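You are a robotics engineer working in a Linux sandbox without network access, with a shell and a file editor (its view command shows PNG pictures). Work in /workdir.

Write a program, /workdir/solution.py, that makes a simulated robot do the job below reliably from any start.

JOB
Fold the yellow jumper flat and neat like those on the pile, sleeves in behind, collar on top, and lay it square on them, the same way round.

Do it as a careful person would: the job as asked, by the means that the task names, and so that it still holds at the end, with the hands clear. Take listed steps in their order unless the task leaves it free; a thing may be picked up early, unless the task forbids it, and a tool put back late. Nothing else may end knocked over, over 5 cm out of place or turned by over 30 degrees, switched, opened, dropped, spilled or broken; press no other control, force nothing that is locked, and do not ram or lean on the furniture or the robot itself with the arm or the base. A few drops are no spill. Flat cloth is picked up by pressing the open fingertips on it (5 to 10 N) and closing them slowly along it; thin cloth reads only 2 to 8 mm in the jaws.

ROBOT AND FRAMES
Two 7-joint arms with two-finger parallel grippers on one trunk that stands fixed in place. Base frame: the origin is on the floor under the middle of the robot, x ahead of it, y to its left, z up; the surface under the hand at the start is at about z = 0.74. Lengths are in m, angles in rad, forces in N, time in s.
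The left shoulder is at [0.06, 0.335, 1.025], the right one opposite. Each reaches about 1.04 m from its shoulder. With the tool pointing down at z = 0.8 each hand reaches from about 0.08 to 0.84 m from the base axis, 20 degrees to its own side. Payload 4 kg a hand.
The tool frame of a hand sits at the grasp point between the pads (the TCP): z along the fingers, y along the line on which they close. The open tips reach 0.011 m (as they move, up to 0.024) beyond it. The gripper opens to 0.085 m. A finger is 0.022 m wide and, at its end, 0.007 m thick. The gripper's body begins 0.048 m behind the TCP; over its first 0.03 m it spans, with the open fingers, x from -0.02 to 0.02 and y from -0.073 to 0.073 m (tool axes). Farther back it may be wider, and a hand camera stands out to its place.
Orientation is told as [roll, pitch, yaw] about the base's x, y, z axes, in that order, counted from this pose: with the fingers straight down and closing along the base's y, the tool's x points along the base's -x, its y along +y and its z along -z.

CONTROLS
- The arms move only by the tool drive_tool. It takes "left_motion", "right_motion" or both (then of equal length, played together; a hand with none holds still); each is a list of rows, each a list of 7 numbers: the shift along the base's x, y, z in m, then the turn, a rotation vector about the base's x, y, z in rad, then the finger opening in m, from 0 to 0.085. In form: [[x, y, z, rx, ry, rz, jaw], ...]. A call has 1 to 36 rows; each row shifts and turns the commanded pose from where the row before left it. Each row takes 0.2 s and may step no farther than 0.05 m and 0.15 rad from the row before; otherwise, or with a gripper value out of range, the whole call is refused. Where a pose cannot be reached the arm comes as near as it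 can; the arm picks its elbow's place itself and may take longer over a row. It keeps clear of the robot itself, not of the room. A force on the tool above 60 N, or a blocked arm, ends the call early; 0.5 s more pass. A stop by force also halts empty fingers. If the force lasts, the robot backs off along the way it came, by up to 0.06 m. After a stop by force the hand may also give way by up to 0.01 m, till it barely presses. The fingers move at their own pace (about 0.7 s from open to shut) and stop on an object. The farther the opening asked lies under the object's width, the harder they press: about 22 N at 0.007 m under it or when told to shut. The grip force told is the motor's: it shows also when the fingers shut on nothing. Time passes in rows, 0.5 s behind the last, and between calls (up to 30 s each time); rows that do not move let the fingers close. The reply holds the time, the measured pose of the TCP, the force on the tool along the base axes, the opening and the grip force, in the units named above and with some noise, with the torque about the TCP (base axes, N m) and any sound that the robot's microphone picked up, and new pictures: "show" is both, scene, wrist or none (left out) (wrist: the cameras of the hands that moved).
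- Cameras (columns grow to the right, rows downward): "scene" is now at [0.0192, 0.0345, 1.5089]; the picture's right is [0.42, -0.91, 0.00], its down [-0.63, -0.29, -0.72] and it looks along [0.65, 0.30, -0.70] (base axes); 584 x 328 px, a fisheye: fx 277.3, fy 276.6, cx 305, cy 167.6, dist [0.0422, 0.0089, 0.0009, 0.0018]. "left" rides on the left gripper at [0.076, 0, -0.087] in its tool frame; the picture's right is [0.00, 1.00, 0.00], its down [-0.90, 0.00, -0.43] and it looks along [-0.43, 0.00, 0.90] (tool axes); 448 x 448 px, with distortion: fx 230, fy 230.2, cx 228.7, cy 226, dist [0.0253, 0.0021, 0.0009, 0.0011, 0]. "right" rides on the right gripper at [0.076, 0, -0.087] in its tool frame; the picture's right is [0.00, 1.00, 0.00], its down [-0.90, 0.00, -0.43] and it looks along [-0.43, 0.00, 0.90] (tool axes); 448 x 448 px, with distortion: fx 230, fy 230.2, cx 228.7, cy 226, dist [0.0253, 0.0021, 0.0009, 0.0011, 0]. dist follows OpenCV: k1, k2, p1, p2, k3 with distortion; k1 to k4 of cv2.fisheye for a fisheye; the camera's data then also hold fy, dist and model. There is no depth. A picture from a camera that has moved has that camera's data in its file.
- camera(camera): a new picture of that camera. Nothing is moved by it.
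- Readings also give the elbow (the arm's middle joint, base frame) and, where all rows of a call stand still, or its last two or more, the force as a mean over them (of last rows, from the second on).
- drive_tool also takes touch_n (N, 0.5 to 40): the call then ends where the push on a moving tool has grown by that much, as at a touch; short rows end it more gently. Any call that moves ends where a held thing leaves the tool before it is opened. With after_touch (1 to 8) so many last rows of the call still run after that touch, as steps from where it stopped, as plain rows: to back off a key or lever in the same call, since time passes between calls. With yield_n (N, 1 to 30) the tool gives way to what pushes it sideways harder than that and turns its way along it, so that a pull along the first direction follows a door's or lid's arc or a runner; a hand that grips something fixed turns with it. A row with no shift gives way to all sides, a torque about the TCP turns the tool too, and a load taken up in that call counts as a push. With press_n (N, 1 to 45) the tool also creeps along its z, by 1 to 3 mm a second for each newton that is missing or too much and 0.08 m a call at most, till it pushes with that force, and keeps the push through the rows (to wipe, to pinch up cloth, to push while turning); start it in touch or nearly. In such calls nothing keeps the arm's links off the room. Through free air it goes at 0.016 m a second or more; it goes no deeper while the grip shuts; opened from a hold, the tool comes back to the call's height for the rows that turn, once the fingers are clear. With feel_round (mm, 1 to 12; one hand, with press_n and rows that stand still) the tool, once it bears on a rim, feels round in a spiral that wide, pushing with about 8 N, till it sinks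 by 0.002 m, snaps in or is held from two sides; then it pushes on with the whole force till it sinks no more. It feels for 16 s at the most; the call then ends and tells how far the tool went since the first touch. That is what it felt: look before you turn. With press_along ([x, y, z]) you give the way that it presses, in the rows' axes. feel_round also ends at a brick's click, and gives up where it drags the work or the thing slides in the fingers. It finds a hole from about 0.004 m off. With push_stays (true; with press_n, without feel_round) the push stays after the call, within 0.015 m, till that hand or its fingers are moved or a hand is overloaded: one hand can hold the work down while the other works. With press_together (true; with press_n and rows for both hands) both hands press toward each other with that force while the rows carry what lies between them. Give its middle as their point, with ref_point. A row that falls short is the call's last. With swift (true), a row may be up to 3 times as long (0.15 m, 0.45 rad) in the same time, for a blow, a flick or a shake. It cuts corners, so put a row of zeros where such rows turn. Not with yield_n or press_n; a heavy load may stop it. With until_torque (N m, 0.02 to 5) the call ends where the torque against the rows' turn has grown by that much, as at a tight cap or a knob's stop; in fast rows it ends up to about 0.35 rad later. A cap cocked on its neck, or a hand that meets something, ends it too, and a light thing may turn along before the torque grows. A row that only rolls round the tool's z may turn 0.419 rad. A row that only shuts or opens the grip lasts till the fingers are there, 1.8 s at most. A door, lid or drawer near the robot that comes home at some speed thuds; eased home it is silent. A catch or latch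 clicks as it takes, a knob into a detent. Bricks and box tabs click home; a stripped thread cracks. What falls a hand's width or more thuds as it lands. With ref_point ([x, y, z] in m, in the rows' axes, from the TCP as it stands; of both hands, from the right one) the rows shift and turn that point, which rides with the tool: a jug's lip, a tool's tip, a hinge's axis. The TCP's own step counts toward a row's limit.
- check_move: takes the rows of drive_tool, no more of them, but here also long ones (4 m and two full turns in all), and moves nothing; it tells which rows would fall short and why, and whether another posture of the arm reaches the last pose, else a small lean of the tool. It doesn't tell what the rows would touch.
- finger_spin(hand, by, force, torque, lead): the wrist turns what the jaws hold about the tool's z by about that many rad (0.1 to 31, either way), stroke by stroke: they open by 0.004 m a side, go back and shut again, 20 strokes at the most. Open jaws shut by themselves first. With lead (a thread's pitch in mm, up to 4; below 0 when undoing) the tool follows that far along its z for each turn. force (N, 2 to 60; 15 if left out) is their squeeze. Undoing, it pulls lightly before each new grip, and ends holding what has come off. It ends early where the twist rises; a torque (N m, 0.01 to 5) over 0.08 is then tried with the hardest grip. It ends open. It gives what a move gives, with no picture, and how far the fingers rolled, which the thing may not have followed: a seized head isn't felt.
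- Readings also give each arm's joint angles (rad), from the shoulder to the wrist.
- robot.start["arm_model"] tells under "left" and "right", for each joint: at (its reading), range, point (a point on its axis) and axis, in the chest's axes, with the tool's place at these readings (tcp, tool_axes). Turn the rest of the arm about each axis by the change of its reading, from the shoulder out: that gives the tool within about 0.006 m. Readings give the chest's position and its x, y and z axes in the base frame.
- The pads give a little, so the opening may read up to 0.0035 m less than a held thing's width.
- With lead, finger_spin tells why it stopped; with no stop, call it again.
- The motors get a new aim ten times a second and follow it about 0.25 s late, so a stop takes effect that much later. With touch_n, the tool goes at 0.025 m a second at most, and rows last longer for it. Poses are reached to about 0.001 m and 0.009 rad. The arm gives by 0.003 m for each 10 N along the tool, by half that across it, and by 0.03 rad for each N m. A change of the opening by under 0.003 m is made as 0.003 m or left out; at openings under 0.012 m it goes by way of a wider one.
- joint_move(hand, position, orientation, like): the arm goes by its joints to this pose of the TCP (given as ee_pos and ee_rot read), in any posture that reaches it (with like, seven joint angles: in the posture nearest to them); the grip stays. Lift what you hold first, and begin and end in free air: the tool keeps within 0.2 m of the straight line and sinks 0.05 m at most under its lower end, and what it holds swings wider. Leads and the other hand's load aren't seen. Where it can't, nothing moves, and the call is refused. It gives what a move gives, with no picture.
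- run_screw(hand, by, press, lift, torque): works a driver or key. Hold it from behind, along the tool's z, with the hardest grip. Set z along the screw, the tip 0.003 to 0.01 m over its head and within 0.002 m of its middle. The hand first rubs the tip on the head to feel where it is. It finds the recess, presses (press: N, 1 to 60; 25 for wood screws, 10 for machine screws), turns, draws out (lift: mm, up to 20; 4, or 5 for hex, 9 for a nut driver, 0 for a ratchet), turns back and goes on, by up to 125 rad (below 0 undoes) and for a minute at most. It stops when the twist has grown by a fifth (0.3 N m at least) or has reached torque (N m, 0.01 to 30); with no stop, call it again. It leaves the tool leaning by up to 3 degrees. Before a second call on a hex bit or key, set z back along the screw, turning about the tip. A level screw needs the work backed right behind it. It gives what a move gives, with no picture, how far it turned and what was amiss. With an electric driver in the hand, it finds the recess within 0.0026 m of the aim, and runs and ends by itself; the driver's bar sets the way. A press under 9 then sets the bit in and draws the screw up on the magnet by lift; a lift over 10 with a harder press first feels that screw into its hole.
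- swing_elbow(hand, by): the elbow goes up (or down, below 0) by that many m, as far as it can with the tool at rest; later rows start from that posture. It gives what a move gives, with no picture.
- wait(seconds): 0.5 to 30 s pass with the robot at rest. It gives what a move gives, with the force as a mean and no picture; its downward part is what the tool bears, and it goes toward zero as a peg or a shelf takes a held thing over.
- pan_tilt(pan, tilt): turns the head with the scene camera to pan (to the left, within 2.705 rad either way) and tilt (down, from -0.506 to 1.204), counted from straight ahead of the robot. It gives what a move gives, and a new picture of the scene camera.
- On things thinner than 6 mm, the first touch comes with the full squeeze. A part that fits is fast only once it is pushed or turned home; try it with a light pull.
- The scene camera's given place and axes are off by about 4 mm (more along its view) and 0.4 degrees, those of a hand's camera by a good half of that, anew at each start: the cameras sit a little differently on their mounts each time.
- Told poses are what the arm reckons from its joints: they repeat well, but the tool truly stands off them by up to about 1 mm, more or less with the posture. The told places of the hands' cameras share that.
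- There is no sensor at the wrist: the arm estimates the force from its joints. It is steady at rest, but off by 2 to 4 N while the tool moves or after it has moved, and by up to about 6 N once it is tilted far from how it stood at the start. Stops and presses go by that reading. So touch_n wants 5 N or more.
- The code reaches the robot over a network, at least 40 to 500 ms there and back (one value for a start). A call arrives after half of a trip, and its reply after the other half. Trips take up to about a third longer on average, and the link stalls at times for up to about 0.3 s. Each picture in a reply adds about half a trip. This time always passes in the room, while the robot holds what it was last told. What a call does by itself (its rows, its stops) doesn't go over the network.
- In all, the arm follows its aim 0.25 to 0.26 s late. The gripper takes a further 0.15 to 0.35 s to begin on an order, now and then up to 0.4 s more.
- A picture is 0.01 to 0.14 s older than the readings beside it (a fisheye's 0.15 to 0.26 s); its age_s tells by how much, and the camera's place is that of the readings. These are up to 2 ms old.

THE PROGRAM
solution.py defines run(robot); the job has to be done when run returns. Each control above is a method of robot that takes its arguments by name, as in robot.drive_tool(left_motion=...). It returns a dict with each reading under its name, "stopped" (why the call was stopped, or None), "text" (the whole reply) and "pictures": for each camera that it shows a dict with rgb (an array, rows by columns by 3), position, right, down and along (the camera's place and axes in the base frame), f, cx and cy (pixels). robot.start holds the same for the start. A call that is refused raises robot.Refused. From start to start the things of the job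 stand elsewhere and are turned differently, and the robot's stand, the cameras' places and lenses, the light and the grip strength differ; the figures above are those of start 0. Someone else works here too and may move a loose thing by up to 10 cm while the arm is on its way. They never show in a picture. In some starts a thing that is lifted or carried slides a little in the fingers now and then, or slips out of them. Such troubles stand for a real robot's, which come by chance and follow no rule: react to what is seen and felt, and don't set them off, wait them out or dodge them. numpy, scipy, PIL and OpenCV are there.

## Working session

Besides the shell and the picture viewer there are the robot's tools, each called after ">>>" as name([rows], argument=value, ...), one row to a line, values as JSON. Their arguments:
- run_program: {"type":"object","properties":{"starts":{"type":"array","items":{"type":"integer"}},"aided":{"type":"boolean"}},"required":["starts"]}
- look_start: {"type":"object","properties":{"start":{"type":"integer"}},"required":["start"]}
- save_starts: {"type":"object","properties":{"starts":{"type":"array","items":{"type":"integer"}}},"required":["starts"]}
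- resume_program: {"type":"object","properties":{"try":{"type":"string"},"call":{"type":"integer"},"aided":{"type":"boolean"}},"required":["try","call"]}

Start 0 reads:
time_s: 0.0
left_ee_pos: [0.4706, 0.5641, 1.0592]
left_ee_rot: [0.0, 0.002, 0.0]
left_force: [0.0, 0.0, 0.0]
left_ft_torque: [0.0, 0.0, 0.0]
left_finger_gap: 0.0853
left_finger_force: 0.0
left_joint angles: [-0.091, 0.436, 0.686, 1.335, -0.272, 1.464, -2.381]
left_elbow: [0.24, 0.353, 1.404]
right_ee_pos: [0.3757, 0.0106, 1.033]
right_ee_rot: [0.0, 0.0, 0.0]
right_force: [0.0, 0.0, 0.0]
right_ft_torque: [0.0, 0.0, 0.0]
right_finger_gap: 0.0853
right_finger_force: 0.0
right_joint angles: [0.782, 0.389, -0.058, 1.414, 0.023, 1.34, 2.302]
right_elbow: [0.177, -0.2219, 1.4141]
chest position: [0.0002, 0.0002, 1.0247]
chest axes: [[1.0, 0.0004, 0.0], [-0.0004, 1.0, 0.0], [0.0, 0.0, 1.0]]
head pan, tilt: [0.431, 0.773]
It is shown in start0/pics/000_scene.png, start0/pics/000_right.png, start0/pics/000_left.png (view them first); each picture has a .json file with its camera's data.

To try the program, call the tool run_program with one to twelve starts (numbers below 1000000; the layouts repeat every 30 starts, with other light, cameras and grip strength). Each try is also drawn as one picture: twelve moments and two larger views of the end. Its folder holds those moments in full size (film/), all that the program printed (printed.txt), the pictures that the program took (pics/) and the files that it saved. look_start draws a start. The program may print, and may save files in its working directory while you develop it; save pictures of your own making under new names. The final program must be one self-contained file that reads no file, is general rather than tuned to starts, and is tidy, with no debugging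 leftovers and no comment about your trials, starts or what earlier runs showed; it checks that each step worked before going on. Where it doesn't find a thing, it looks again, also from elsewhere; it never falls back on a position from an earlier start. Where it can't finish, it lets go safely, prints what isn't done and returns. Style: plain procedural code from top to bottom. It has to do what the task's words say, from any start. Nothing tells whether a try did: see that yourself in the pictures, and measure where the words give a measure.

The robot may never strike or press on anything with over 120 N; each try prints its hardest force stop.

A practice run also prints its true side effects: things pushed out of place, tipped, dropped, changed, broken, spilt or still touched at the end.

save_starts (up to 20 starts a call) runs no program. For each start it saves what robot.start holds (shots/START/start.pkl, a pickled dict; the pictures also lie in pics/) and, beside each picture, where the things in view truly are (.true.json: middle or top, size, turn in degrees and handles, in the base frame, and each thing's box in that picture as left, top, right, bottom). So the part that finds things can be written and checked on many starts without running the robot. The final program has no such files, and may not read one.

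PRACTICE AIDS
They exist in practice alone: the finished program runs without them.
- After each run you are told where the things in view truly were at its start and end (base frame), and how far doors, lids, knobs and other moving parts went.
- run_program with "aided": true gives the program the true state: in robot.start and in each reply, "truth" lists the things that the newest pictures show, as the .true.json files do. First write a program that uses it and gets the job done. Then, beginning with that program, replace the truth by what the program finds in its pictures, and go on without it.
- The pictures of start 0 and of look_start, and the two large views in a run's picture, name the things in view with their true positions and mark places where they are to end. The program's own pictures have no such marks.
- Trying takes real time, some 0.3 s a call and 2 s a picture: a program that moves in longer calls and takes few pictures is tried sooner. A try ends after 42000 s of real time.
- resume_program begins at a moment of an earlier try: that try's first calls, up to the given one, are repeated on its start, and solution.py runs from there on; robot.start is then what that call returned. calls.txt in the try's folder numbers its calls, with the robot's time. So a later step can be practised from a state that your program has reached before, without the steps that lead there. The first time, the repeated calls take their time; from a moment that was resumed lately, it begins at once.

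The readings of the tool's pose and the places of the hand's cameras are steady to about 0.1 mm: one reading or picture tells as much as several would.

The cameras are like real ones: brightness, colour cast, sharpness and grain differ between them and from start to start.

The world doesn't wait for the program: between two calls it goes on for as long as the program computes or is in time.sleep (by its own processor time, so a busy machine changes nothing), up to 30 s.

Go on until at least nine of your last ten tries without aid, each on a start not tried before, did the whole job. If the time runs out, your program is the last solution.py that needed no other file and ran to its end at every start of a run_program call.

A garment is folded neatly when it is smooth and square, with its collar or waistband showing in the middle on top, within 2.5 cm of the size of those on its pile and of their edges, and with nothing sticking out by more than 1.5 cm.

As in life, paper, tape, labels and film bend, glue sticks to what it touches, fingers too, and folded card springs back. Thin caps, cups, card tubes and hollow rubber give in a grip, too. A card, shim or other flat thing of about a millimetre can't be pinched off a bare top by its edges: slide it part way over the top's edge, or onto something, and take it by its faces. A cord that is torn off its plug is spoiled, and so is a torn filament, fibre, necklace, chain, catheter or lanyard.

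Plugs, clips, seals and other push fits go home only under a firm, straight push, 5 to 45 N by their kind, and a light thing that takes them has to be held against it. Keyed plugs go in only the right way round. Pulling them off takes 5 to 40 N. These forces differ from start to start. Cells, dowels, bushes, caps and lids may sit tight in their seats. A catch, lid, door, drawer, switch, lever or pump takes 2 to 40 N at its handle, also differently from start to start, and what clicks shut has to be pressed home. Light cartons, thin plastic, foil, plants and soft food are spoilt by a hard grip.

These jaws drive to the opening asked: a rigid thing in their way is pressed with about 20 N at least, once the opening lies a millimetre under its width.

```bash
cd /workdir; ls -laR . | head -50; for f in start0/pics/*.json; do echo $f; cat $f; echo; done; nproc; free -g; python3 -c "import cv2, scipy, numpy; print(cv2.__version__, scipy.__version__, numpy.__version__)"; pip list 2>/dev/null
```

```text
.:
total 16
drwxr-xr-x  4 agent agent 4096 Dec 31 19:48 .
drwxr-xr-x 22 root  root  4096 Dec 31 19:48 ..
drwxr-xr-x  2 agent agent 4096 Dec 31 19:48 pics
drwxr-xr-x  3 agent agent 4096 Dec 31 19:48 start0

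./pics:
total 8
drwxr-xr-x 2 agent agent 4096 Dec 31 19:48 .
drwxr-xr-x 4 agent agent 4096 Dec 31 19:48 ..

./start0:
total 12
drwxr-xr-x 3 agent agent 4096 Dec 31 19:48 .
drwxr-xr-x 4 agent agent 4096 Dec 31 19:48 ..
drwxr-xr-x 2 agent agent 4096 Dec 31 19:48 pics

./start0/pics:
total 780
drwxr-xr-x 2 agent agent   4096 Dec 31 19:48 .
drwxr-xr-x 3 agent agent   4096 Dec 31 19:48 ..
-rw-r--r-- 1 agent agent    268 Jan  1  1970 000_left.json
-rw-r--r-- 1 agent agent 265569 Jan  1  1970 000_left.png
-rw-r--r-- 1 agent agent    270 Jan  1  1970 000_right.json
-rw-r--r-- 1 agent agent 227091 Jan  1  1970 000_right.png
-rw-r--r-- 1 agent agent    273 Jan  1  1970 000_scene.json
-rw-r--r-- 1 agent agent 279064 Jan  1  1970 000_scene.png
start0/pics/000_left.json
{"position": [0.3959, 0.5639, 1.1465], "right": [-0.0, 1.0, 0.0004], "down": [0.903, -0.0002, 0.4296], "along": [0.4296, 0.0003, -0.903], "f": 230.0, "cx": 228.7, "cy": 226.0, "fy": 230.2, "dist": [0.0253, 0.0021, 0.0009, 0.0011, 0], "model": "radial", "age_s": 0.114}
start0/pics/000_right.json
{"position": [0.3001, 0.0103, 1.1199], "right": [-0.0015, 1.0, 0.0002], "down": [0.903, 0.0012, 0.4297], "along": [0.4297, 0.0008, -0.903], "f": 230.0, "cx": 228.7, "cy": 226.0, "fy": 230.2, "dist": [0.0253, 0.0021, 0.0009, 0.0011, 0], "model": "radial", "age_s": 0.106}
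start0/pics/000_scene.json
{"position": [0.0192, 0.0345, 1.5089], "right": [0.4176, -0.9087, 0.0], "down": [-0.6347, -0.2917, -0.7156], "along": [0.6503, 0.2988, -0.6985], "f": 277.3, "cx": 305.0, "cy": 167.6, "fy": 276.6, "dist": [0.0422, 0.0089, 0.0009, 0.0018], "model": "fisheye", "age_s": 0.165}
2
               total        used        free      shared  buff/cache   available
Mem:               3           0           3           0           0           3
Swap:              0           0           0
4.12.0 1.16.1 2.3.5
```

View /workdir/start0/pics/000_scene.png

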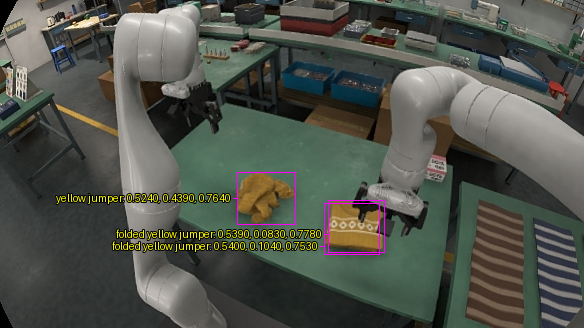

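View /workdir/start0/pics/000_right.png

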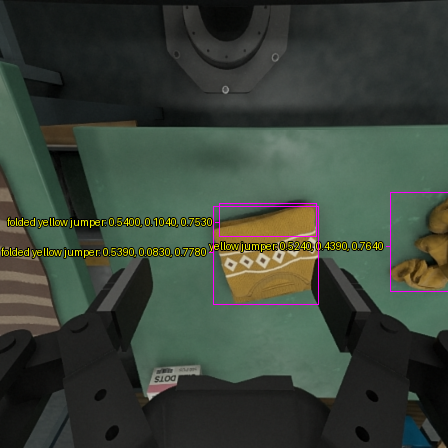

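View /workdir/start0/pics/000_left.png

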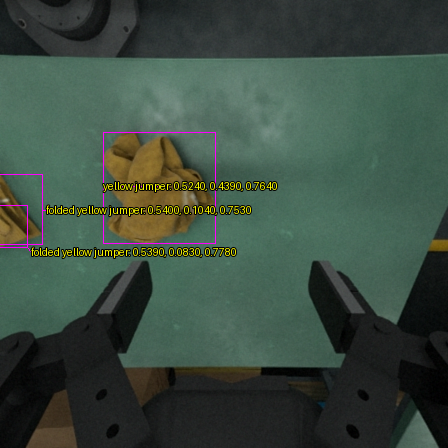

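>>> save_starts(starts=[0,1,2,3,4,5,6,7,8,9,10,11,12,13,14,15,16,17,18,19])

```text
shots/0: start.pkl, pics/000_scene.true.json, pics/000_right.true.json, pics/000_left.true.json
shots/1: start.pkl, pics/000_scene.true.json, pics/000_right.true.json, pics/000_left.true.json
shots/2: start.pkl, pics/000_scene.true.json, pics/000_right.true.json, pics/000_left.true.json
shots/3: start.pkl, pics/000_scene.true.json, pics/000_right.true.json, pics/000_left.true.json
shots/4: start.pkl, pics/000_scene.true.json, pics/000_right.true.json, pics/000_left.true.json
shots/5: start.pkl, pics/000_scene.true.json, pics/000_right.true.json, pics/000_left.true.json
shots/6: start.pkl, pics/000_scene.true.json, pics/000_right.true.json, pics/000_left.true.json
shots/7: start.pkl, pics/000_scene.true.json, pics/000_right.true.json, pics/000_left.true.json
shots/8: start.pkl, pics/000_scene.true.json, pics/000_right.true.json, pics/000_left.true.json
shots/9: start.pkl, pics/000_scene.true.json, pics/000_right.true.json, pics/000_left.true.json
shots/10: start.pkl, pics/000_scene.true.json, pics/000_right.true.json, pics/000_left.true.json
shots/11: start.pkl, pics/000_scene.true.json, pics/000_right.true.json, pics/000_left.true.json
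shots/12: start.pkl, pics/000_scene.true.json, pics/000_right.true.json, pics/000_left.true.json
shots/13: start.pkl, pics/000_scene.true.json, pics/000_right.true.json, pics/000_left.true.json
shots/14: start.pkl, pics/000_scene.true.json, pics/000_right.true.json, pics/000_left.true.json
shots/15: start.pkl, pics/000_scene.true.json, pics/000_right.true.json, pics/000_left.true.json
shots/16: start.pkl, pics/000_scene.true.json, pics/000_right.true.json, pics/000_left.true.json
shots/17: start.pkl, pics/000_scene.true.json, pics/000_right.true.json, pics/000_left.true.json
shots/18: start.pkl, pics/000_scene.true.json, pics/000_right.true.json, pics/000_left.true.json
shots/19: start.pkl, pics/000_scene.true.json, pics/000_right.true.json, pics/000_left.true.json
```

>>> look_start(start=1)

```text
time_s: 0.0
left_ee_pos: [0.4548, 0.4312, 1.0383]
left_ee_rot: [0.002, 0.002, -0.005]
left_force: [0.0, 0.0, 0.0]
left_ft_torque: [0.0, 0.0, 0.0]
left_finger_gap: 0.0853
left_finger_force: 0.0
left_joint angles: [0.4, 0.314, 0.885, 1.613, -0.246, 1.333, -2.616]
left_elbow: [0.1871, 0.2851, 1.423]
right_ee_pos: [0.5363, -0.0868, 1.0044]
right_ee_rot: [0.0, 0.0, 0.0]
right_force: [0.0, 0.0, 0.0]
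right_ft_torque: [0.0, 0.0, 0.0]
right_finger_gap: 0.0853
right_finger_force: 0.1
right_joint angles: [0.244, 0.609, -0.422, 1.197, 0.241, 1.382, 2.498]
right_elbow: [0.2931, -0.2781, 1.3708]
chest position: [-0.0002, 0.0, 1.0249]
chest axes: [[1.0, 0.0, 0.0], [0.0, 1.0, 0.0], [0.0, 0.0, 1.0]]
head pan, tilt: [0.009, 1.004]
pictures: runs/002_start1/pics/000_scene.png, runs/002_start1/pics/000_right.png, runs/002_start1/pics/000_left.png
```

>>> save_starts(starts=[20,21,22,23,24,25,26,27,28,29])

```text
shots/20: start.pkl, pics/000_scene.true.json, pics/000_right.true.json, pics/000_left.true.json
shots/21: start.pkl, pics/000_scene.true.json, pics/000_right.true.json, pics/000_left.true.json
shots/22: start.pkl, pics/000_scene.true.json, pics/000_right.true.json, pics/000_left.true.json
shots/23: start.pkl, pics/000_scene.true.json, pics/000_right.true.json, pics/000_left.true.json
shots/24: start.pkl, pics/000_scene.true.json, pics/000_right.true.json, pics/000_left.true.json
shots/25: start.pkl, pics/000_scene.true.json, pics/000_right.true.json, pics/000_left.true.json
shots/26: start.pkl, pics/000_scene.true.json, pics/000_right.true.json, pics/000_left.true.json
shots/27: start.pkl, pics/000_scene.true.json, pics/000_right.true.json, pics/000_left.true.json
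shots/28: start.pkl, pics/000_scene.true.json, pics/000_right.true.json, pics/000_left.true.json
shots/29: start.pkl, pics/000_scene.true.json, pics/000_right.true.json, pics/000_left.true.json
```

```bash
cd /workdir; ls -R shots/1; cat shots/1/pics/000_scene.true.json; python3 -c "
import pickle
d=pickle.load(open('shots/1/start.pkl','rb'))
for k,v in d.items():
    if k=='pictures':
        for c,p in v.items():
            print(c,{a:(b if a!='rgb' else b.shape) for a,b in p.items()})
    else: print(k,':',v)
"
```

```text
shots/1:
pics
start.pkl

shots/1/pics:
000_left.json
000_left.png
000_left.true.json
000_right.json
000_right.png
000_right.true.json
000_scene.json
000_scene.png
000_scene.true.json
{"time_s": 0.0, "things": [{"name": "yellow jumper", "centre": [0.569, 0.179, 0.764], "corners": [[0.459, 0.15, 0.742], [0.616, 0.062, 0.742], [0.654, 0.204, 0.742], [0.546, 0.258, 0.753]], "top_z": 0.828, "own_corners": [[0.61, 0.268, 0.745], [0.63, 0.071, 0.743], [0.581, 0.131, 0.748], [0.516, 0.19, 0.743]], "lies_open": 0.2, "neck": [0.639, 0.183, 0.741], "box": [229, 122, 290, 177]}, {"name": "folded yellow jumper", "centre": [0.511, -0.242, 0.778], "size": [0.184, 0.183, 0.026], "yaw": -87.0, "tilt": 0, "foot_top_z": [0.766, 0.791], "box": [352, 137, 412, 184]}, {"name": "folded yellow jumper", "centre": [0.516, -0.234, 0.753], "size": [0.184, 0.183, 0.026], "yaw": -90.0, "tilt": 0, "foot_top_z": [0.739, 0.767], "box": [349, 141, 406, 185]}]}stopped : None
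text : time_s: 0.0
left_ee_pos: [0.4548, 0.4312, 1.0383]
left_ee_rot: [0.002, 0.002, -0.005]
left_force: [0.0, 0.0, 0.0]
left_ft_torque: [0.0, 0.0, 0.0]
left_finger_gap: 0.0853
left_finger_force: 0.0
left_joint angles: [0.4, 0.314, 0.885, 1.613, -0.246, 1.333, -2.616]
left_elbow: [0.1871, 0.2851, 1.423]
right_ee_pos: [0.5363, -0.0868, 1.0044]
right_ee_rot: [0.0, 0.0, 0.0]
right_force: [0.0, 0.0, 0.0]
right_ft_torque: [0.0, 0.0, 0.0]
right_finger_gap: 0.0853
right_finger_force: 0.1
right_joint angles: [0.244, 0.609, -0.422, 1.197, 0.241, 1.382, 2.498]
right_elbow: [0.2931, -0.2781, 1.3708]
chest position: [-0.0002, 0.0, 1.0249]
chest axes: [[1.0, 0.0, 0.0], [0.0, 1.0, 0.0], [0.0, 0.0, 1.0]]
head pan, tilt: [0.009, 1.004]
time_s : 0.0
left_ee_pos : [0.4548, 0.4312, 1.0383]
left_ee_rot : [0.002, 0.002, -0.005]
left_force : [0.0, 0.0, 0.0]
left_ft_torque : [0.0, 0.0, 0.0]
left_finger_gap : 0.0853
left_finger_force : 0.0
left_joint angles : [0.4, 0.314, 0.885, 1.613, -0.246, 1.333, -2.616]
left_elbow : [0.1871, 0.2851, 1.423]
right_ee_pos : [0.5363, -0.0868, 1.0044]
right_ee_rot : [0.0, 0.0, 0.0]
right_force : [0.0, 0.0, 0.0]
right_ft_torque : [0.0, 0.0, 0.0]
right_finger_gap : 0.0853
right_finger_force : 0.1
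right_joint angles : [0.244, 0.609, -0.422, 1.197, 0.241, 1.382, 2.498]
right_elbow : [0.2931, -0.2781, 1.3708]
chest position : [-0.0002, 0.0, 1.0249]
chest axes : [[1.0, 0.0, 0.0], [0.0, 1.0, 0.0], [0.0, 0.0, 1.0]]
head pan, tilt : [0.009, 1.004]
scene {'position': array([1.4200e-02, 6.0000e-04, 1.4914e+00]), 'right': array([ 0.0085, -1.    ,  0.    ]), 'down': array([-0.8431, -0.0071, -0.5377]), 'along': array([ 0.5377,  0.0046, -0.8431]), 'f': 277.3, 'cx': 305.0, 'cy': 167.6, 'fy': 276.6, 'dist': array([0.0422, 0.0089, 0.0009, 0.0018]), 'model': 'fisheye', 'age_s': 0.152, 'rgb': (328, 584, 3)}
right {'position': array([ 0.4606, -0.0868,  1.091 ]), 'right': array([7.e-04, 1.e+00, 0.e+00]), 'down': array([ 9.033e-01, -6.000e-04,  4.289e-01]), 'along': array([ 4.289e-01, -3.000e-04, -9.033e-01]), 'f': 230.0, 'cx': 228.7, 'cy': 226.0, 'fy': 230.2, 'dist': array([0.0253, 0.0021, 0.0009, 0.0011, 0.    ]), 'model': 'radial', 'age_s': 0.036, 'rgb': (448, 448, 3)}
left {'position': array([0.3789, 0.4311, 1.1255]), 'right': array([5.4e-03, 1.0e+00, 9.0e-04]), 'down': array([ 0.9037, -0.0052,  0.428 ]), 'along': array([ 0.428 , -0.0015, -0.9037]), 'f': 230.0, 'cx': 228.7, 'cy': 226.0, 'fy': 230.2, 'dist': array([0.0253, 0.0021, 0.0009, 0.0011, 0.    ]), 'model': 'radial', 'age_s': 0.04, 'rgb': (448, 448, 3)}
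arm_model : {'left': {'at': [0.39951, 0.31416, 0.88488, 1.61286, -0.24679, 1.33361, -2.61607], 'range': [[-3.05433, 3.05433], [-2.19911, 2.19911], [-3.05433, 3.05433], [0.03491, 2.53073], [-3.05433, 3.05433], [-2.04204, 2.04204], [-3.05433, 3.05433]], 'point': [[0.06, 0.33, -0.1284], [0.0621, 0.335, 0.0], [0.1245, 0.3155, 0.2001], [0.1871, 0.2847, 0.3986], [0.3656, 0.3799, 0.348], [0.455, 0.4309, 0.323], [0.4549, 0.4309, 0.1556]], 'axis': [[0.0, 0.0, -1.0], [0.389, 0.9212, 0.0], [0.2847, -0.1202, 0.951], [-0.4316, 0.8698, 0.2392], [0.8432, 0.4832, -0.2356], [-0.4968, 0.8679, 0.0018], [-0.0015, 0.0012, -1.0]], 'slides': [False, False, False, False, False, False, False], 'tcp': [0.4547, 0.4311, 0.0135], 'tool_axes': [[-1.0, 0.0057, 0.0015], [0.0057, 1.0, 0.0012], [-0.0015, 0.0012, -1.0]]}, 'right': {'at': [0.24487, 0.60964, -0.4222, 1.19712, 0.24068, 1.38282, 2.49704], 'range': [[-3.05433, 3.05433], [-2.19911, 2.19911], [-3.05433, 3.05433], [0.03491, 2.53073], [-3.05433, 3.05433], [-2.04204, 2.04204], [-3.05433, 3.05433]], 'point': [[0.06, -0.33, -0.1284], [0.0613, -0.3352, 0.0], [0.1797, -0.3122, 0.1725], [0.2931, -0.2779, 0.3465], [0.4533, -0.1498, 0.309], [0.5365, -0.0872, 0.2892], [0.5363, -0.087, 0.1217]], 'axis': [[0.0, 0.0, 1.0], [-0.2425, 0.9701, 0.0], [-0.5554, -0.1388, -0.8199], [-0.5472, 0.8035, 0.2346], [-0.7857, -0.5897, 0.1869], [-0.6002, 0.7999, 0.0005], [0.0003, -0.0004, 1.0]], 'slides': [False, False, False, False, False, False, False], 'tcp': [0.5363, -0.087, -0.0203], 'tool_axes': [[-1.0, 0.0008, 0.0003], [0.0008, 1.0, 0.0004], [-0.0003, 0.0004, -1.0]]}}
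```

```bash
cd /workdir; mkdir -p dev; cat > dev/sheet.py <<'E'
import cv2, numpy as np, json, pickle
for k in range(3):
    ims=[]
    for s in range(10*k,10*k+10):
        im=cv2.imread(f'shots/{s}/pics/000_scene.png'); cv2.putText(im,str(s),(5,20),0,0.7,(0,0,255),2); ims.append(im)
    ims+= [ims[0]*0]*2
    cv2.imwrite(f'dev/sheet{k}.png',np.vstack([np.hstack(ims[i:i+3]) for i in range(0,12,3)]))
for s in range(30):
    t=json.load(open(f'shots/{s}/pics/000_scene.true.json'))
    d=pickle.load(open(f'shots/{s}/start.pkl','rb'))
    print(s,d['left_ee_pos'],d['right_ee_pos'],d['head pan, tilt'],d['chest position'])
    for th in t['things']:
        print('   ',{k:v for k,v in th.items() if k not in('box','corners','tilt')})
E
python3 dev/sheet.py
```

```text
0 [0.4706, 0.5641, 1.0592] [0.3757, 0.0106, 1.033] [0.431, 0.773] [0.0002, 0.0002, 1.0247]
    {'name': 'yellow jumper', 'centre': [0.524, 0.439, 0.764], 'top_z': 0.828, 'own_corners': [[0.544, 0.534, 0.745], [0.606, 0.346, 0.743], [0.545, 0.394, 0.749], [0.469, 0.437, 0.743]], 'lies_open': 0.2, 'neck': [0.591, 0.458, 0.741]}
    {'name': 'folded yellow jumper', 'centre': [0.539, 0.083, 0.778], 'size': [0.184, 0.183, 0.026], 'yaw': -74.0, 'foot_top_z': [0.766, 0.791]}
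    {'name': 'folded yellow jumper', 'centre': [0.54, 0.104, 0.753], 'size': [0.184, 0.183, 0.026], 'yaw': -76.0, 'foot_top_z': [0.739, 0.767]}
1 [0.4548, 0.4312, 1.0383] [0.5363, -0.0868, 1.0044] [0.009, 1.004] [-0.0002, 0.0, 1.0249]
    {'name': 'yellow jumper', 'centre': [0.569, 0.179, 0.764], 'top_z': 0.828, 'own_corners': [[0.61, 0.268, 0.745], [0.63, 0.071, 0.743], [0.581, 0.131, 0.748], [0.516, 0.19, 0.743]], 'lies_open': 0.2, 'neck': [0.639, 0.183, 0.741]}
    {'name': 'folded yellow jumper', 'centre': [0.511, -0.242, 0.778], 'size': [0.184, 0.183, 0.026], 'yaw': -87.0, 'foot_top_z': [0.766, 0.791]}
    {'name': 'folded yellow jumper', 'centre': [0.516, -0.234, 0.753], 'size': [0.184, 0.183, 0.026], 'yaw': -90.0, 'foot_top_z': [0.739, 0.767]}
2 [0.4348, 0.1497, 1.065] [0.4863, -0.2422, 1.0113] [0.351, 1.096] [-0.0, -0.0001, 1.0247]
    {'name': 'yellow jumper', 'centre': [0.645, -0.057, 0.764], 'top_z': 0.828, 'own_corners': [[0.645, 0.041, 0.745], [0.745, -0.13, 0.743], [0.676, -0.096, 0.749], [0.592, -0.07, 0.743]], 'lies_open': 0.2, 'neck': [0.707, -0.024, 0.741]}
    {'name': 'folded yellow jumper', 'centre': [0.63, -0.343, 0.778], 'size': [0.184, 0.183, 0.026], 'yaw': -99.0, 'foot_top_z': [0.766, 0.791]}
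    {'name': 'folded yellow jumper', 'centre': [0.637, -0.337, 0.753], 'size': [0.184, 0.183, 0.026], 'yaw': -102.0, 'foot_top_z': [0.739, 0.767]}
3 [0.437, 0.5677, 1.0777] [0.376, 0.0171, 1.0271] [0.616, 0.867] [0.0, -0.0002, 1.0246]
    {'name': 'yellow jumper', 'centre': [0.499, 0.392, 0.764], 'top_z': 0.828, 'own_corners': [[0.509, 0.489, 0.745], [0.59, 0.309, 0.743], [0.525, 0.35, 0.748], [0.444, 0.385, 0.743]], 'lies_open': 0.2, 'neck': [0.563, 0.418, 0.741]}
    {'name': 'folded yellow jumper', 'centre': [0.515, 0.145, 0.778], 'size': [0.184, 0.183, 0.026], 'yaw': -77.0, 'foot_top_z': [0.766, 0.791]}
    {'name': 'folded yellow jumper', 'centre': [0.516, 0.166, 0.753], 'size': [0.184, 0.183, 0.026], 'yaw': -80.0, 'foot_top_z': [0.739, 0.767]}
4 [0.4843, 0.3984, 1.0978] [0.376, -0.0039, 1.0432] [0.525, 1.007] [0.0, 0.0001, 1.0248]
    {'name': 'yellow jumper', 'centre': [0.507, 0.177, 0.764], 'top_z': 0.828, 'own_corners': [[0.553, 0.263, 0.745], [0.561, 0.066, 0.743], [0.516, 0.128, 0.748], [0.454, 0.191, 0.743]], 'lies_open': 0.2, 'neck': [0.577, 0.177, 0.741]}
    {'name': 'folded yellow jumper', 'centre': [0.536, -0.083, 0.778], 'size': [0.184, 0.183, 0.026], 'yaw': -91.0, 'foot_top_z': [0.766, 0.791]}
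    {'name': 'folded yellow jumper', 'centre': [0.544, -0.075, 0.753], 'size': [0.184, 0.183, 0.026], 'yaw': -94.0, 'foot_top_z': [0.739, 0.767]}
5 [0.4884, 0.3947, 1.058] [0.3747, -0.0337, 1.0514] [0.368, 0.728] [0.0, -0.0001, 1.0248]
    {'name': 'yellow jumper', 'centre': [0.666, 0.269, 0.764], 'top_z': 0.828, 'own_corners': [[0.654, 0.172, 0.745], [0.577, 0.354, 0.743], [0.641, 0.311, 0.749], [0.721, 0.275, 0.743]], 'lies_open': 0.2, 'neck': [0.601, 0.244, 0.741]}
    {'name': 'folded yellow jumper', 'centre': [0.604, 0.484, 0.778], 'size': [0.184, 0.183, 0.026], 'yaw': 70.0, 'foot_top_z': [0.766, 0.791]}
    {'name': 'folded yellow jumper', 'centre': [0.6, 0.48, 0.753], 'size': [0.184, 0.183, 0.026], 'yaw': 67.0, 'foot_top_z': [0.739, 0.767]}
6 [0.4404, 0.1334, 1.0509] [0.4188, -0.1892, 1.104] [-0.522, 0.67] [-0.0, -0.0002, 1.0248]
    {'name': 'yellow jumper', 'centre': [0.471, 0.032, 0.764], 'top_z': 0.828, 'own_corners': [[0.469, 0.13, 0.745], [0.572, -0.039, 0.743], [0.502, -0.006, 0.749], [0.418, 0.018, 0.743]], 'lies_open': 0.2, 'neck': [0.532, 0.066, 0.741]}
    {'name': 'folded yellow jumper', 'centre': [0.471, -0.343, 0.778], 'size': [0.184, 0.183, 0.026], 'yaw': -113.0, 'foot_top_z': [0.766, 0.791]}
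    {'name': 'folded yellow jumper', 'centre': [0.474, -0.339, 0.753], 'size': [0.184, 0.183, 0.026], 'yaw': -116.0, 'foot_top_z': [0.739, 0.767]}
7 [0.4238, 0.1776, 1.1024] [0.4907, -0.2334, 0.9979] [-0.023, 0.761] [-0.0, -0.0002, 1.0249]
    {'name': 'yellow jumper', 'centre': [0.631, -0.039, 0.764], 'top_z': 0.828, 'own_corners': [[0.663, 0.053, 0.745], [0.701, -0.141, 0.743], [0.647, -0.086, 0.748], [0.577, -0.034, 0.743]], 'lies_open': 0.2, 'neck': [0.7, -0.028, 0.741]}
    {'name': 'folded yellow jumper', 'centre': [0.595, -0.391, 0.778], 'size': [0.184, 0.183, 0.026], 'yaw': -77.0, 'foot_top_z': [0.766, 0.791]}
    {'name': 'folded yellow jumper', 'centre': [0.596, -0.37, 0.753], 'size': [0.184, 0.183, 0.026], 'yaw': -80.0, 'foot_top_z': [0.739, 0.767]}
8 [0.4144, 0.4932, 1.1056] [0.3729, 0.0476, 1.0371] [-0.002, 0.672] [-0.0, 0.0, 1.0249]
    {'name': 'yellow jumper', 'centre': [0.636, 0.342, 0.764], 'top_z': 0.828, 'own_corners': [[0.645, 0.439, 0.745], [0.728, 0.26, 0.743], [0.662, 0.301, 0.748], [0.582, 0.335, 0.743]], 'lies_open': 0.2, 'neck': [0.7, 0.369, 0.741]}
    {'name': 'folded yellow jumper', 'centre': [0.576, -0.051, 0.778], 'size': [0.184, 0.183, 0.026], 'yaw': -61.0, 'foot_top_z': [0.766, 0.791]}
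    {'name': 'folded yellow jumper', 'centre': [0.575, -0.033, 0.753], 'size': [0.184, 0.183, 0.026], 'yaw': -64.0, 'foot_top_z': [0.739, 0.767]}
9 [0.4298, 0.4609, 1.0987] [0.3714, 0.0584, 1.0011] [0.52, 1.201] [-0.0001, -0.0, 1.0248]
    {'name': 'yellow jumper', 'centre': [0.449, 0.488, 0.764], 'top_z': 0.828, 'own_corners': [[0.476, 0.582, 0.745], [0.524, 0.39, 0.743], [0.467, 0.442, 0.748], [0.394, 0.491, 0.743]], 'lies_open': 0.2, 'neck': [0.517, 0.502, 0.741]}
    {'name': 'folded yellow jumper', 'centre': [0.374, 0.22, 0.778], 'size': [0.184, 0.183, 0.026], 'yaw': -93.0, 'foot_top_z': [0.766, 0.791]}
    {'name': 'folded yellow jumper', 'centre': [0.382, 0.227, 0.753], 'size': [0.184, 0.183, 0.026], 'yaw': -96.0, 'foot_top_z': [0.739, 0.767]}
10 [0.4905, 0.3141, 1.082] [0.4413, -0.1281, 1.0546] [0.038, 0.906] [-0.0, 0.0, 1.0249]
    {'name': 'yellow jumper', 'centre': [0.598, 0.134, 0.764], 'top_z': 0.828, 'own_corners': [[0.647, 0.219, 0.745], [0.649, 0.021, 0.743], [0.605, 0.085, 0.748], [0.546, 0.149, 0.743]], 'lies_open': 0.2, 'neck': [0.668, 0.132, 0.741]}
    {'name': 'folded yellow jumper', 'centre': [0.593, -0.241, 0.778], 'size': [0.184, 0.183, 0.026], 'yaw': -63.0, 'foot_top_z': [0.766, 0.791]}
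    {'name': 'folded yellow jumper', 'centre': [0.593, -0.223, 0.753], 'size': [0.184, 0.183, 0.026], 'yaw': -66.0, 'foot_top_z': [0.739, 0.767]}
11 [0.3359, 0.4974, 1.0414] [0.3764, 0.024, 1.0163] [0.424, 0.908] [0.0, 0.0001, 1.0245]
    {'name': 'yellow jumper', 'centre': [0.515, 0.316, 0.764], 'top_z': 0.828, 'own_corners': [[0.565, 0.4, 0.745], [0.561, 0.202, 0.743], [0.52, 0.267, 0.749], [0.462, 0.333, 0.743]], 'lies_open': 0.2, 'neck': [0.584, 0.312, 0.741]}
    {'name': 'folded yellow jumper', 'centre': [0.449, -0.005, 0.778], 'size': [0.184, 0.183, 0.026], 'yaw': -91.0, 'foot_top_z': [0.766, 0.791]}
    {'name': 'folded yellow jumper', 'centre': [0.457, 0.003, 0.753], 'size': [0.184, 0.183, 0.026], 'yaw': -93.0, 'foot_top_z': [0.739, 0.767]}
12 [0.5114, 0.1844, 1.0339] [0.4766, -0.2612, 1.0239] [-0.525, 1.072] [0.0001, 0.0001, 1.0248]
    {'name': 'yellow jumper', 'centre': [0.492, -0.015, 0.764], 'top_z': 0.828, 'own_corners': [[0.543, 0.069, 0.745], [0.538, -0.129, 0.743], [0.497, -0.063, 0.749], [0.44, 0.003, 0.743]], 'lies_open': 0.2, 'neck': [0.561, -0.019, 0.741]}
    {'name': 'folded yellow jumper', 'centre': [0.465, -0.298, 0.778], 'size': [0.184, 0.183, 0.026], 'yaw': -84.0, 'foot_top_z': [0.766, 0.791]}
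    {'name': 'folded yellow jumper', 'centre': [0.467, -0.286, 0.753], 'size': [0.184, 0.183, 0.026], 'yaw': -86.0, 'foot_top_z': [0.739, 0.767]}
13 [0.3984, 0.5983, 1.0806] [0.375, 0.0301, 1.0848] [0.649, 0.585] [0.0001, -0.0001, 1.0247]
    {'name': 'yellow jumper', 'centre': [0.53, 0.35, 0.764], 'top_z': 0.828, 'own_corners': [[0.503, 0.444, 0.745], [0.646, 0.307, 0.743], [0.57, 0.321, 0.749], [0.483, 0.323, 0.743]], 'lies_open': 0.2, 'neck': [0.58, 0.399, 0.741]}
    {'name': 'folded yellow jumper', 'centre': [0.451, 0.055, 0.778], 'size': [0.184, 0.183, 0.026], 'yaw': -97.0, 'foot_top_z': [0.766, 0.791]}
    {'name': 'folded yellow jumper', 'centre': [0.459, 0.061, 0.753], 'size': [0.184, 0.183, 0.026], 'yaw': -100.0, 'foot_top_z': [0.739, 0.767]}
14 [0.4724, 0.4052, 1.0754] [0.3737, -0.0459, 1.059] [0.105, 0.899] [0.0, 0.0001, 1.0247]
    {'name': 'yellow jumper', 'centre': [0.644, 0.158, 0.764], 'top_z': 0.828, 'own_corners': [[0.644, 0.061, 0.745], [0.544, 0.231, 0.743], [0.613, 0.197, 0.749], [0.697, 0.171, 0.743]], 'lies_open': 0.2, 'neck': [0.582, 0.125, 0.741]}
    {'name': 'folded yellow jumper', 'centre': [0.74, 0.49, 0.778], 'size': [0.184, 0.183, 0.026], 'yaw': 95.0, 'foot_top_z': [0.766, 0.791]}
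    {'name': 'folded yellow jumper', 'centre': [0.737, 0.479, 0.753], 'size': [0.184, 0.183, 0.026], 'yaw': 93.0, 'foot_top_z': [0.739, 0.767]}
15 [0.4711, 0.5869, 1.0232] [0.376, 0.0208, 1.0315] [0.407, 0.817] [0.0, -0.0, 1.0248]
    {'name': 'yellow jumper', 'centre': [0.577, 0.363, 0.764], 'top_z': 0.828, 'own_corners': [[0.608, 0.456, 0.745], [0.648, 0.262, 0.743], [0.593, 0.317, 0.748], [0.523, 0.368, 0.743]], 'lies_open': 0.2, 'neck': [0.646, 0.374, 0.741]}
    {'name': 'folded yellow jumper', 'centre': [0.571, 0.061, 0.778], 'size': [0.184, 0.183, 0.026], 'yaw': -72.0, 'foot_top_z': [0.766, 0.791]}
    {'name': 'folded yellow jumper', 'centre': [0.572, 0.082, 0.753], 'size': [0.184, 0.183, 0.026], 'yaw': -75.0, 'foot_top_z': [0.739, 0.767]}
16 [0.4959, 0.2214, 1.0291] [0.4659, -0.2799, 1.0507] [0.047, 0.948] [-0.0, 0.0002, 1.0249]
    {'name': 'yellow jumper', 'centre': [0.529, -0.02, 0.764], 'top_z': 0.828, 'own_corners': [[0.529, 0.078, 0.745], [0.629, -0.093, 0.743], [0.56, -0.059, 0.749], [0.476, -0.033, 0.743]], 'lies_open': 0.2, 'neck': [0.591, 0.013, 0.741]}
    {'name': 'folded yellow jumper', 'centre': [0.505, -0.405, 0.778], 'size': [0.184, 0.183, 0.026], 'yaw': -86.0, 'foot_top_z': [0.766, 0.791]}
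    {'name': 'folded yellow jumper', 'centre': [0.509, -0.397, 0.753], 'size': [0.184, 0.183, 0.026], 'yaw': -89.0, 'foot_top_z': [0.739, 0.767]}
17 [0.5194, 0.1588, 1.0292] [0.4545, -0.2982, 1.0878] [-0.202, 0.988] [-0.0, -0.0003, 1.0246]
    {'name': 'yellow jumper', 'centre': [0.619, -0.091, 0.764], 'top_z': 0.828, 'own_corners': [[0.642, -0.186, 0.745], [0.505, -0.044, 0.743], [0.58, -0.061, 0.749], [0.667, -0.066, 0.743]], 'lies_open': 0.2, 'neck': [0.567, -0.138, 0.741]}
    {'name': 'folded yellow jumper', 'centre': [0.691, 0.31, 0.778], 'size': [0.184, 0.183, 0.026], 'yaw': 86.0, 'foot_top_z': [0.766, 0.791]}
    {'name': 'folded yellow jumper', 'centre': [0.683, 0.303, 0.753], 'size': [0.184, 0.183, 0.026], 'yaw': 83.0, 'foot_top_z': [0.739, 0.767]}
18 [0.4351, 0.1484, 1.0877] [0.5055, -0.1999, 1.0548] [-0.19, 0.995] [-0.0001, 0.0, 1.0247]
    {'name': 'yellow jumper', 'centre': [0.533, -0.012, 0.764], 'top_z': 0.828, 'own_corners': [[0.536, 0.086, 0.745], [0.629, -0.089, 0.743], [0.561, -0.052, 0.749], [0.479, -0.022, 0.743]], 'lies_open': 0.2, 'neck': [0.596, 0.019, 0.741]}
    {'name': 'folded yellow jumper', 'centre': [0.476, -0.271, 0.778], 'size': [0.184, 0.183, 0.026], 'yaw': -87.0, 'foot_top_z': [0.766, 0.791]}
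    {'name': 'folded yellow jumper', 'centre': [0.48, -0.263, 0.753], 'size': [0.184, 0.183, 0.026], 'yaw': -90.0, 'foot_top_z': [0.739, 0.767]}
19 [0.5122, 0.1808, 1.029] [0.4961, -0.2221, 1.001] [-0.284, 0.888] [0.0001, 0.0001, 1.0246]
    {'name': 'yellow jumper', 'centre': [0.503, -0.039, 0.764], 'top_z': 0.828, 'own_corners': [[0.53, 0.055, 0.745], [0.579, -0.136, 0.743], [0.522, -0.084, 0.749], [0.449, -0.036, 0.743]], 'lies_open': 0.2, 'neck': [0.572, -0.024, 0.741]}
    {'name': 'folded yellow jumper', 'centre': [0.496, -0.381, 0.778], 'size': [0.184, 0.183, 0.026], 'yaw': -93.0, 'foot_top_z': [0.766, 0.791]}
    {'name': 'folded yellow jumper', 'centre': [0.505, -0.374, 0.753], 'size': [0.184, 0.183, 0.026], 'yaw': -95.0, 'foot_top_z': [0.739, 0.767]}
20 [0.4779, 0.5101, 1.0828] [0.3718, 0.0598, 1.0036] [0.733, 0.744] [0.0, -0.0, 1.0248]
    {'name': 'yellow jumper', 'centre': [0.52, 0.46, 0.764], 'top_z': 0.828, 'own_corners': [[0.521, 0.558, 0.745], [0.619, 0.386, 0.743], [0.55, 0.421, 0.748], [0.467, 0.448, 0.743]], 'lies_open': 0.2, 'neck': [0.582, 0.492, 0.741]}
    {'name': 'folded yellow jumper', 'centre': [0.487, 0.026, 0.778], 'size': [0.184, 0.183, 0.026], 'yaw': -55.0, 'foot_top_z': [0.766, 0.791]}
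    {'name': 'folded yellow jumper', 'centre': [0.489, 0.042, 0.753], 'size': [0.184, 0.183, 0.026], 'yaw': -58.0, 'foot_top_z': [0.739, 0.767]}
21 [0.4972, 0.2192, 1.0253] [0.4961, -0.2222, 1.0279] [-0.201, 0.958] [-0.0001, 0.0001, 1.0249]
    {'name': 'yellow jumper', 'centre': [0.48, 0.013, 0.764], 'top_z': 0.828, 'own_corners': [[0.52, 0.103, 0.745], [0.542, -0.094, 0.743], [0.492, -0.035, 0.749], [0.427, 0.023, 0.743]], 'lies_open': 0.2, 'neck': [0.55, 0.018, 0.741]}
    {'name': 'folded yellow jumper', 'centre': [0.439, -0.401, 0.778], 'size': [0.184, 0.183, 0.026], 'yaw': -93.0, 'foot_top_z': [0.766, 0.791]}
    {'name': 'folded yellow jumper', 'centre': [0.448, -0.393, 0.753], 'size': [0.184, 0.183, 0.026], 'yaw': -95.0, 'foot_top_z': [0.739, 0.767]}
22 [0.5025, 0.2072, 0.9962] [0.4836, -0.248, 1.0033] [-0.497, 1.133] [0.0001, 0.0, 1.0245]
    {'name': 'yellow jumper', 'centre': [0.408, -0.068, 0.764], 'top_z': 0.828, 'own_corners': [[0.433, 0.027, 0.745], [0.486, -0.164, 0.743], [0.427, -0.113, 0.749], [0.353, -0.066, 0.743]], 'lies_open': 0.2, 'neck': [0.476, -0.052, 0.741]}
    {'name': 'folded yellow jumper', 'centre': [0.385, -0.313, 0.778], 'size': [0.184, 0.183, 0.026], 'yaw': -82.0, 'foot_top_z': [0.766, 0.791]}
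    {'name': 'folded yellow jumper', 'centre': [0.387, -0.299, 0.753], 'size': [0.184, 0.183, 0.026], 'yaw': -85.0, 'foot_top_z': [0.739, 0.767]}
23 [0.5271, 0.4899, 1.0439] [0.3757, -0.0248, 1.0395] [-0.26, 0.824] [-0.0, 0.0001, 1.0249]
    {'name': 'yellow jumper', 'centre': [0.472, 0.174, 0.764], 'top_z': 0.827, 'own_corners': [[0.518, 0.26, 0.745], [0.526, 0.062, 0.743], [0.481, 0.125, 0.748], [0.42, 0.188, 0.743]], 'lies_open': 0.2, 'neck': [0.542, 0.174, 0.741]}
    {'name': 'folded yellow jumper', 'centre': [0.572, -0.099, 0.778], 'size': [0.184, 0.183, 0.026], 'yaw': -92.0, 'foot_top_z': [0.766, 0.791]}
    {'name': 'folded yellow jumper', 'centre': [0.58, -0.092, 0.753], 'size': [0.184, 0.183, 0.026], 'yaw': -95.0, 'foot_top_z': [0.739, 0.767]}
24 [0.4313, 0.159, 1.0981] [0.4912, -0.2335, 1.0089] [-0.157, 0.593] [-0.0, -0.0001, 1.0249]
    {'name': 'yellow jumper', 'centre': [0.641, -0.032, 0.764], 'top_z': 0.828, 'own_corners': [[0.653, 0.065, 0.745], [0.73, -0.117, 0.743], [0.666, -0.074, 0.749], [0.586, -0.038, 0.743]], 'lies_open': 0.2, 'neck': [0.706, -0.007, 0.741]}
    {'name': 'folded yellow jumper', 'centre': [0.662, -0.326, 0.778], 'size': [0.184, 0.183, 0.026], 'yaw': -58.0, 'foot_top_z': [0.766, 0.791]}
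    {'name': 'folded yellow jumper', 'centre': [0.662, -0.309, 0.753], 'size': [0.184, 0.183, 0.026], 'yaw': -60.0, 'foot_top_z': [0.739, 0.767]}
25 [0.54, 0.0618, 1.0782] [0.428, -0.3358, 1.0773] [-0.124, 0.644] [-0.0, 0.0, 1.0248]
    {'name': 'yellow jumper', 'centre': [0.481, -0.194, 0.764], 'top_z': 0.828, 'own_corners': [[0.481, -0.096, 0.745], [0.58, -0.268, 0.743], [0.511, -0.233, 0.749], [0.427, -0.207, 0.743]], 'lies_open': 0.2, 'neck': [0.542, -0.162, 0.741]}
    {'name': 'folded yellow jumper', 'centre': [0.536, -0.477, 0.778], 'size': [0.184, 0.183, 0.026], 'yaw': -59.0, 'foot_top_z': [0.766, 0.791]}
    {'name': 'folded yellow jumper', 'centre': [0.536, -0.46, 0.753], 'size': [0.184, 0.183, 0.026], 'yaw': -62.0, 'foot_top_z': [0.739, 0.767]}
26 [0.4815, 0.5132, 0.9995] [0.3704, 0.0654, 1.0212] [0.122, 0.894] [-0.0001, -0.0002, 1.0247]
    {'name': 'yellow jumper', 'centre': [0.593, 0.351, 0.764], 'top_z': 0.828, 'own_corners': [[0.586, 0.449, 0.745], [0.697, 0.285, 0.743], [0.626, 0.314, 0.749], [0.541, 0.335, 0.743]], 'lies_open': 0.2, 'neck': [0.652, 0.388, 0.741]}
    {'name': 'folded yellow jumper', 'centre': [0.575, -0.008, 0.778], 'size': [0.184, 0.183, 0.026], 'yaw': -107.0, 'foot_top_z': [0.766, 0.791]}
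    {'name': 'folded yellow jumper', 'centre': [0.58, -0.003, 0.753], 'size': [0.184, 0.183, 0.026], 'yaw': -110.0, 'foot_top_z': [0.739, 0.767]}
27 [0.3667, 0.5195, 1.0693] [0.3751, 0.0287, 1.044] [0.71, 1.038] [0.0001, 0.0001, 1.0247]
    {'name': 'yellow jumper', 'centre': [0.515, 0.338, 0.764], 'top_z': 0.828, 'own_corners': [[0.556, 0.427, 0.745], [0.575, 0.23, 0.743], [0.527, 0.29, 0.749], [0.462, 0.349, 0.743]], 'lies_open': 0.2, 'neck': [0.585, 0.342, 0.741]}
    {'name': 'folded yellow jumper', 'centre': [0.516, -0.028, 0.778], 'size': [0.184, 0.183, 0.026], 'yaw': -86.0, 'foot_top_z': [0.766, 0.791]}
    {'name': 'folded yellow jumper', 'centre': [0.519, -0.019, 0.753], 'size': [0.184, 0.183, 0.026], 'yaw': -88.0, 'foot_top_z': [0.739, 0.767]}
28 [0.5154, 0.1733, 1.0238] [0.439, -0.1391, 1.0759] [-0.295, 0.859] [-0.0002, 0.0001, 1.0249]
    {'name': 'yellow jumper', 'centre': [0.544, -0.041, 0.764], 'top_z': 0.828, 'own_corners': [[0.562, 0.055, 0.745], [0.628, -0.131, 0.743], [0.567, -0.085, 0.749], [0.489, -0.044, 0.743]], 'lies_open': 0.2, 'neck': [0.611, -0.02, 0.741]}
    {'name': 'folded yellow jumper', 'centre': [0.464, -0.235, 0.778], 'size': [0.184, 0.183, 0.026], 'yaw': -95.0, 'foot_top_z': [0.766, 0.791]}
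    {'name': 'folded yellow jumper', 'centre': [0.472, -0.228, 0.753], 'size': [0.184, 0.183, 0.026], 'yaw': -97.0, 'foot_top_z': [0.739, 0.767]}
29 [0.3868, 0.577, 1.0444] [0.3767, 0.0129, 1.0387] [0.389, 1.038] [-0.0001, -0.0, 1.0248]
    {'name': 'yellow jumper', 'centre': [0.467, 0.406, 0.764], 'top_z': 0.828, 'own_corners': [[0.515, 0.491, 0.745], [0.516, 0.294, 0.743], [0.473, 0.358, 0.749], [0.414, 0.422, 0.743]], 'lies_open': 0.2, 'neck': [0.536, 0.404, 0.741]}
    {'name': 'folded yellow jumper', 'centre': [0.553, -0.028, 0.778], 'size': [0.184, 0.183, 0.026], 'yaw': -70.0, 'foot_top_z': [0.766, 0.791]}
    {'name': 'folded yellow jumper', 'centre': [0.553, -0.008, 0.753], 'size': [0.184, 0.183, 0.026], 'yaw': -72.0, 'foot_top_z': [0.739, 0.767]}
```

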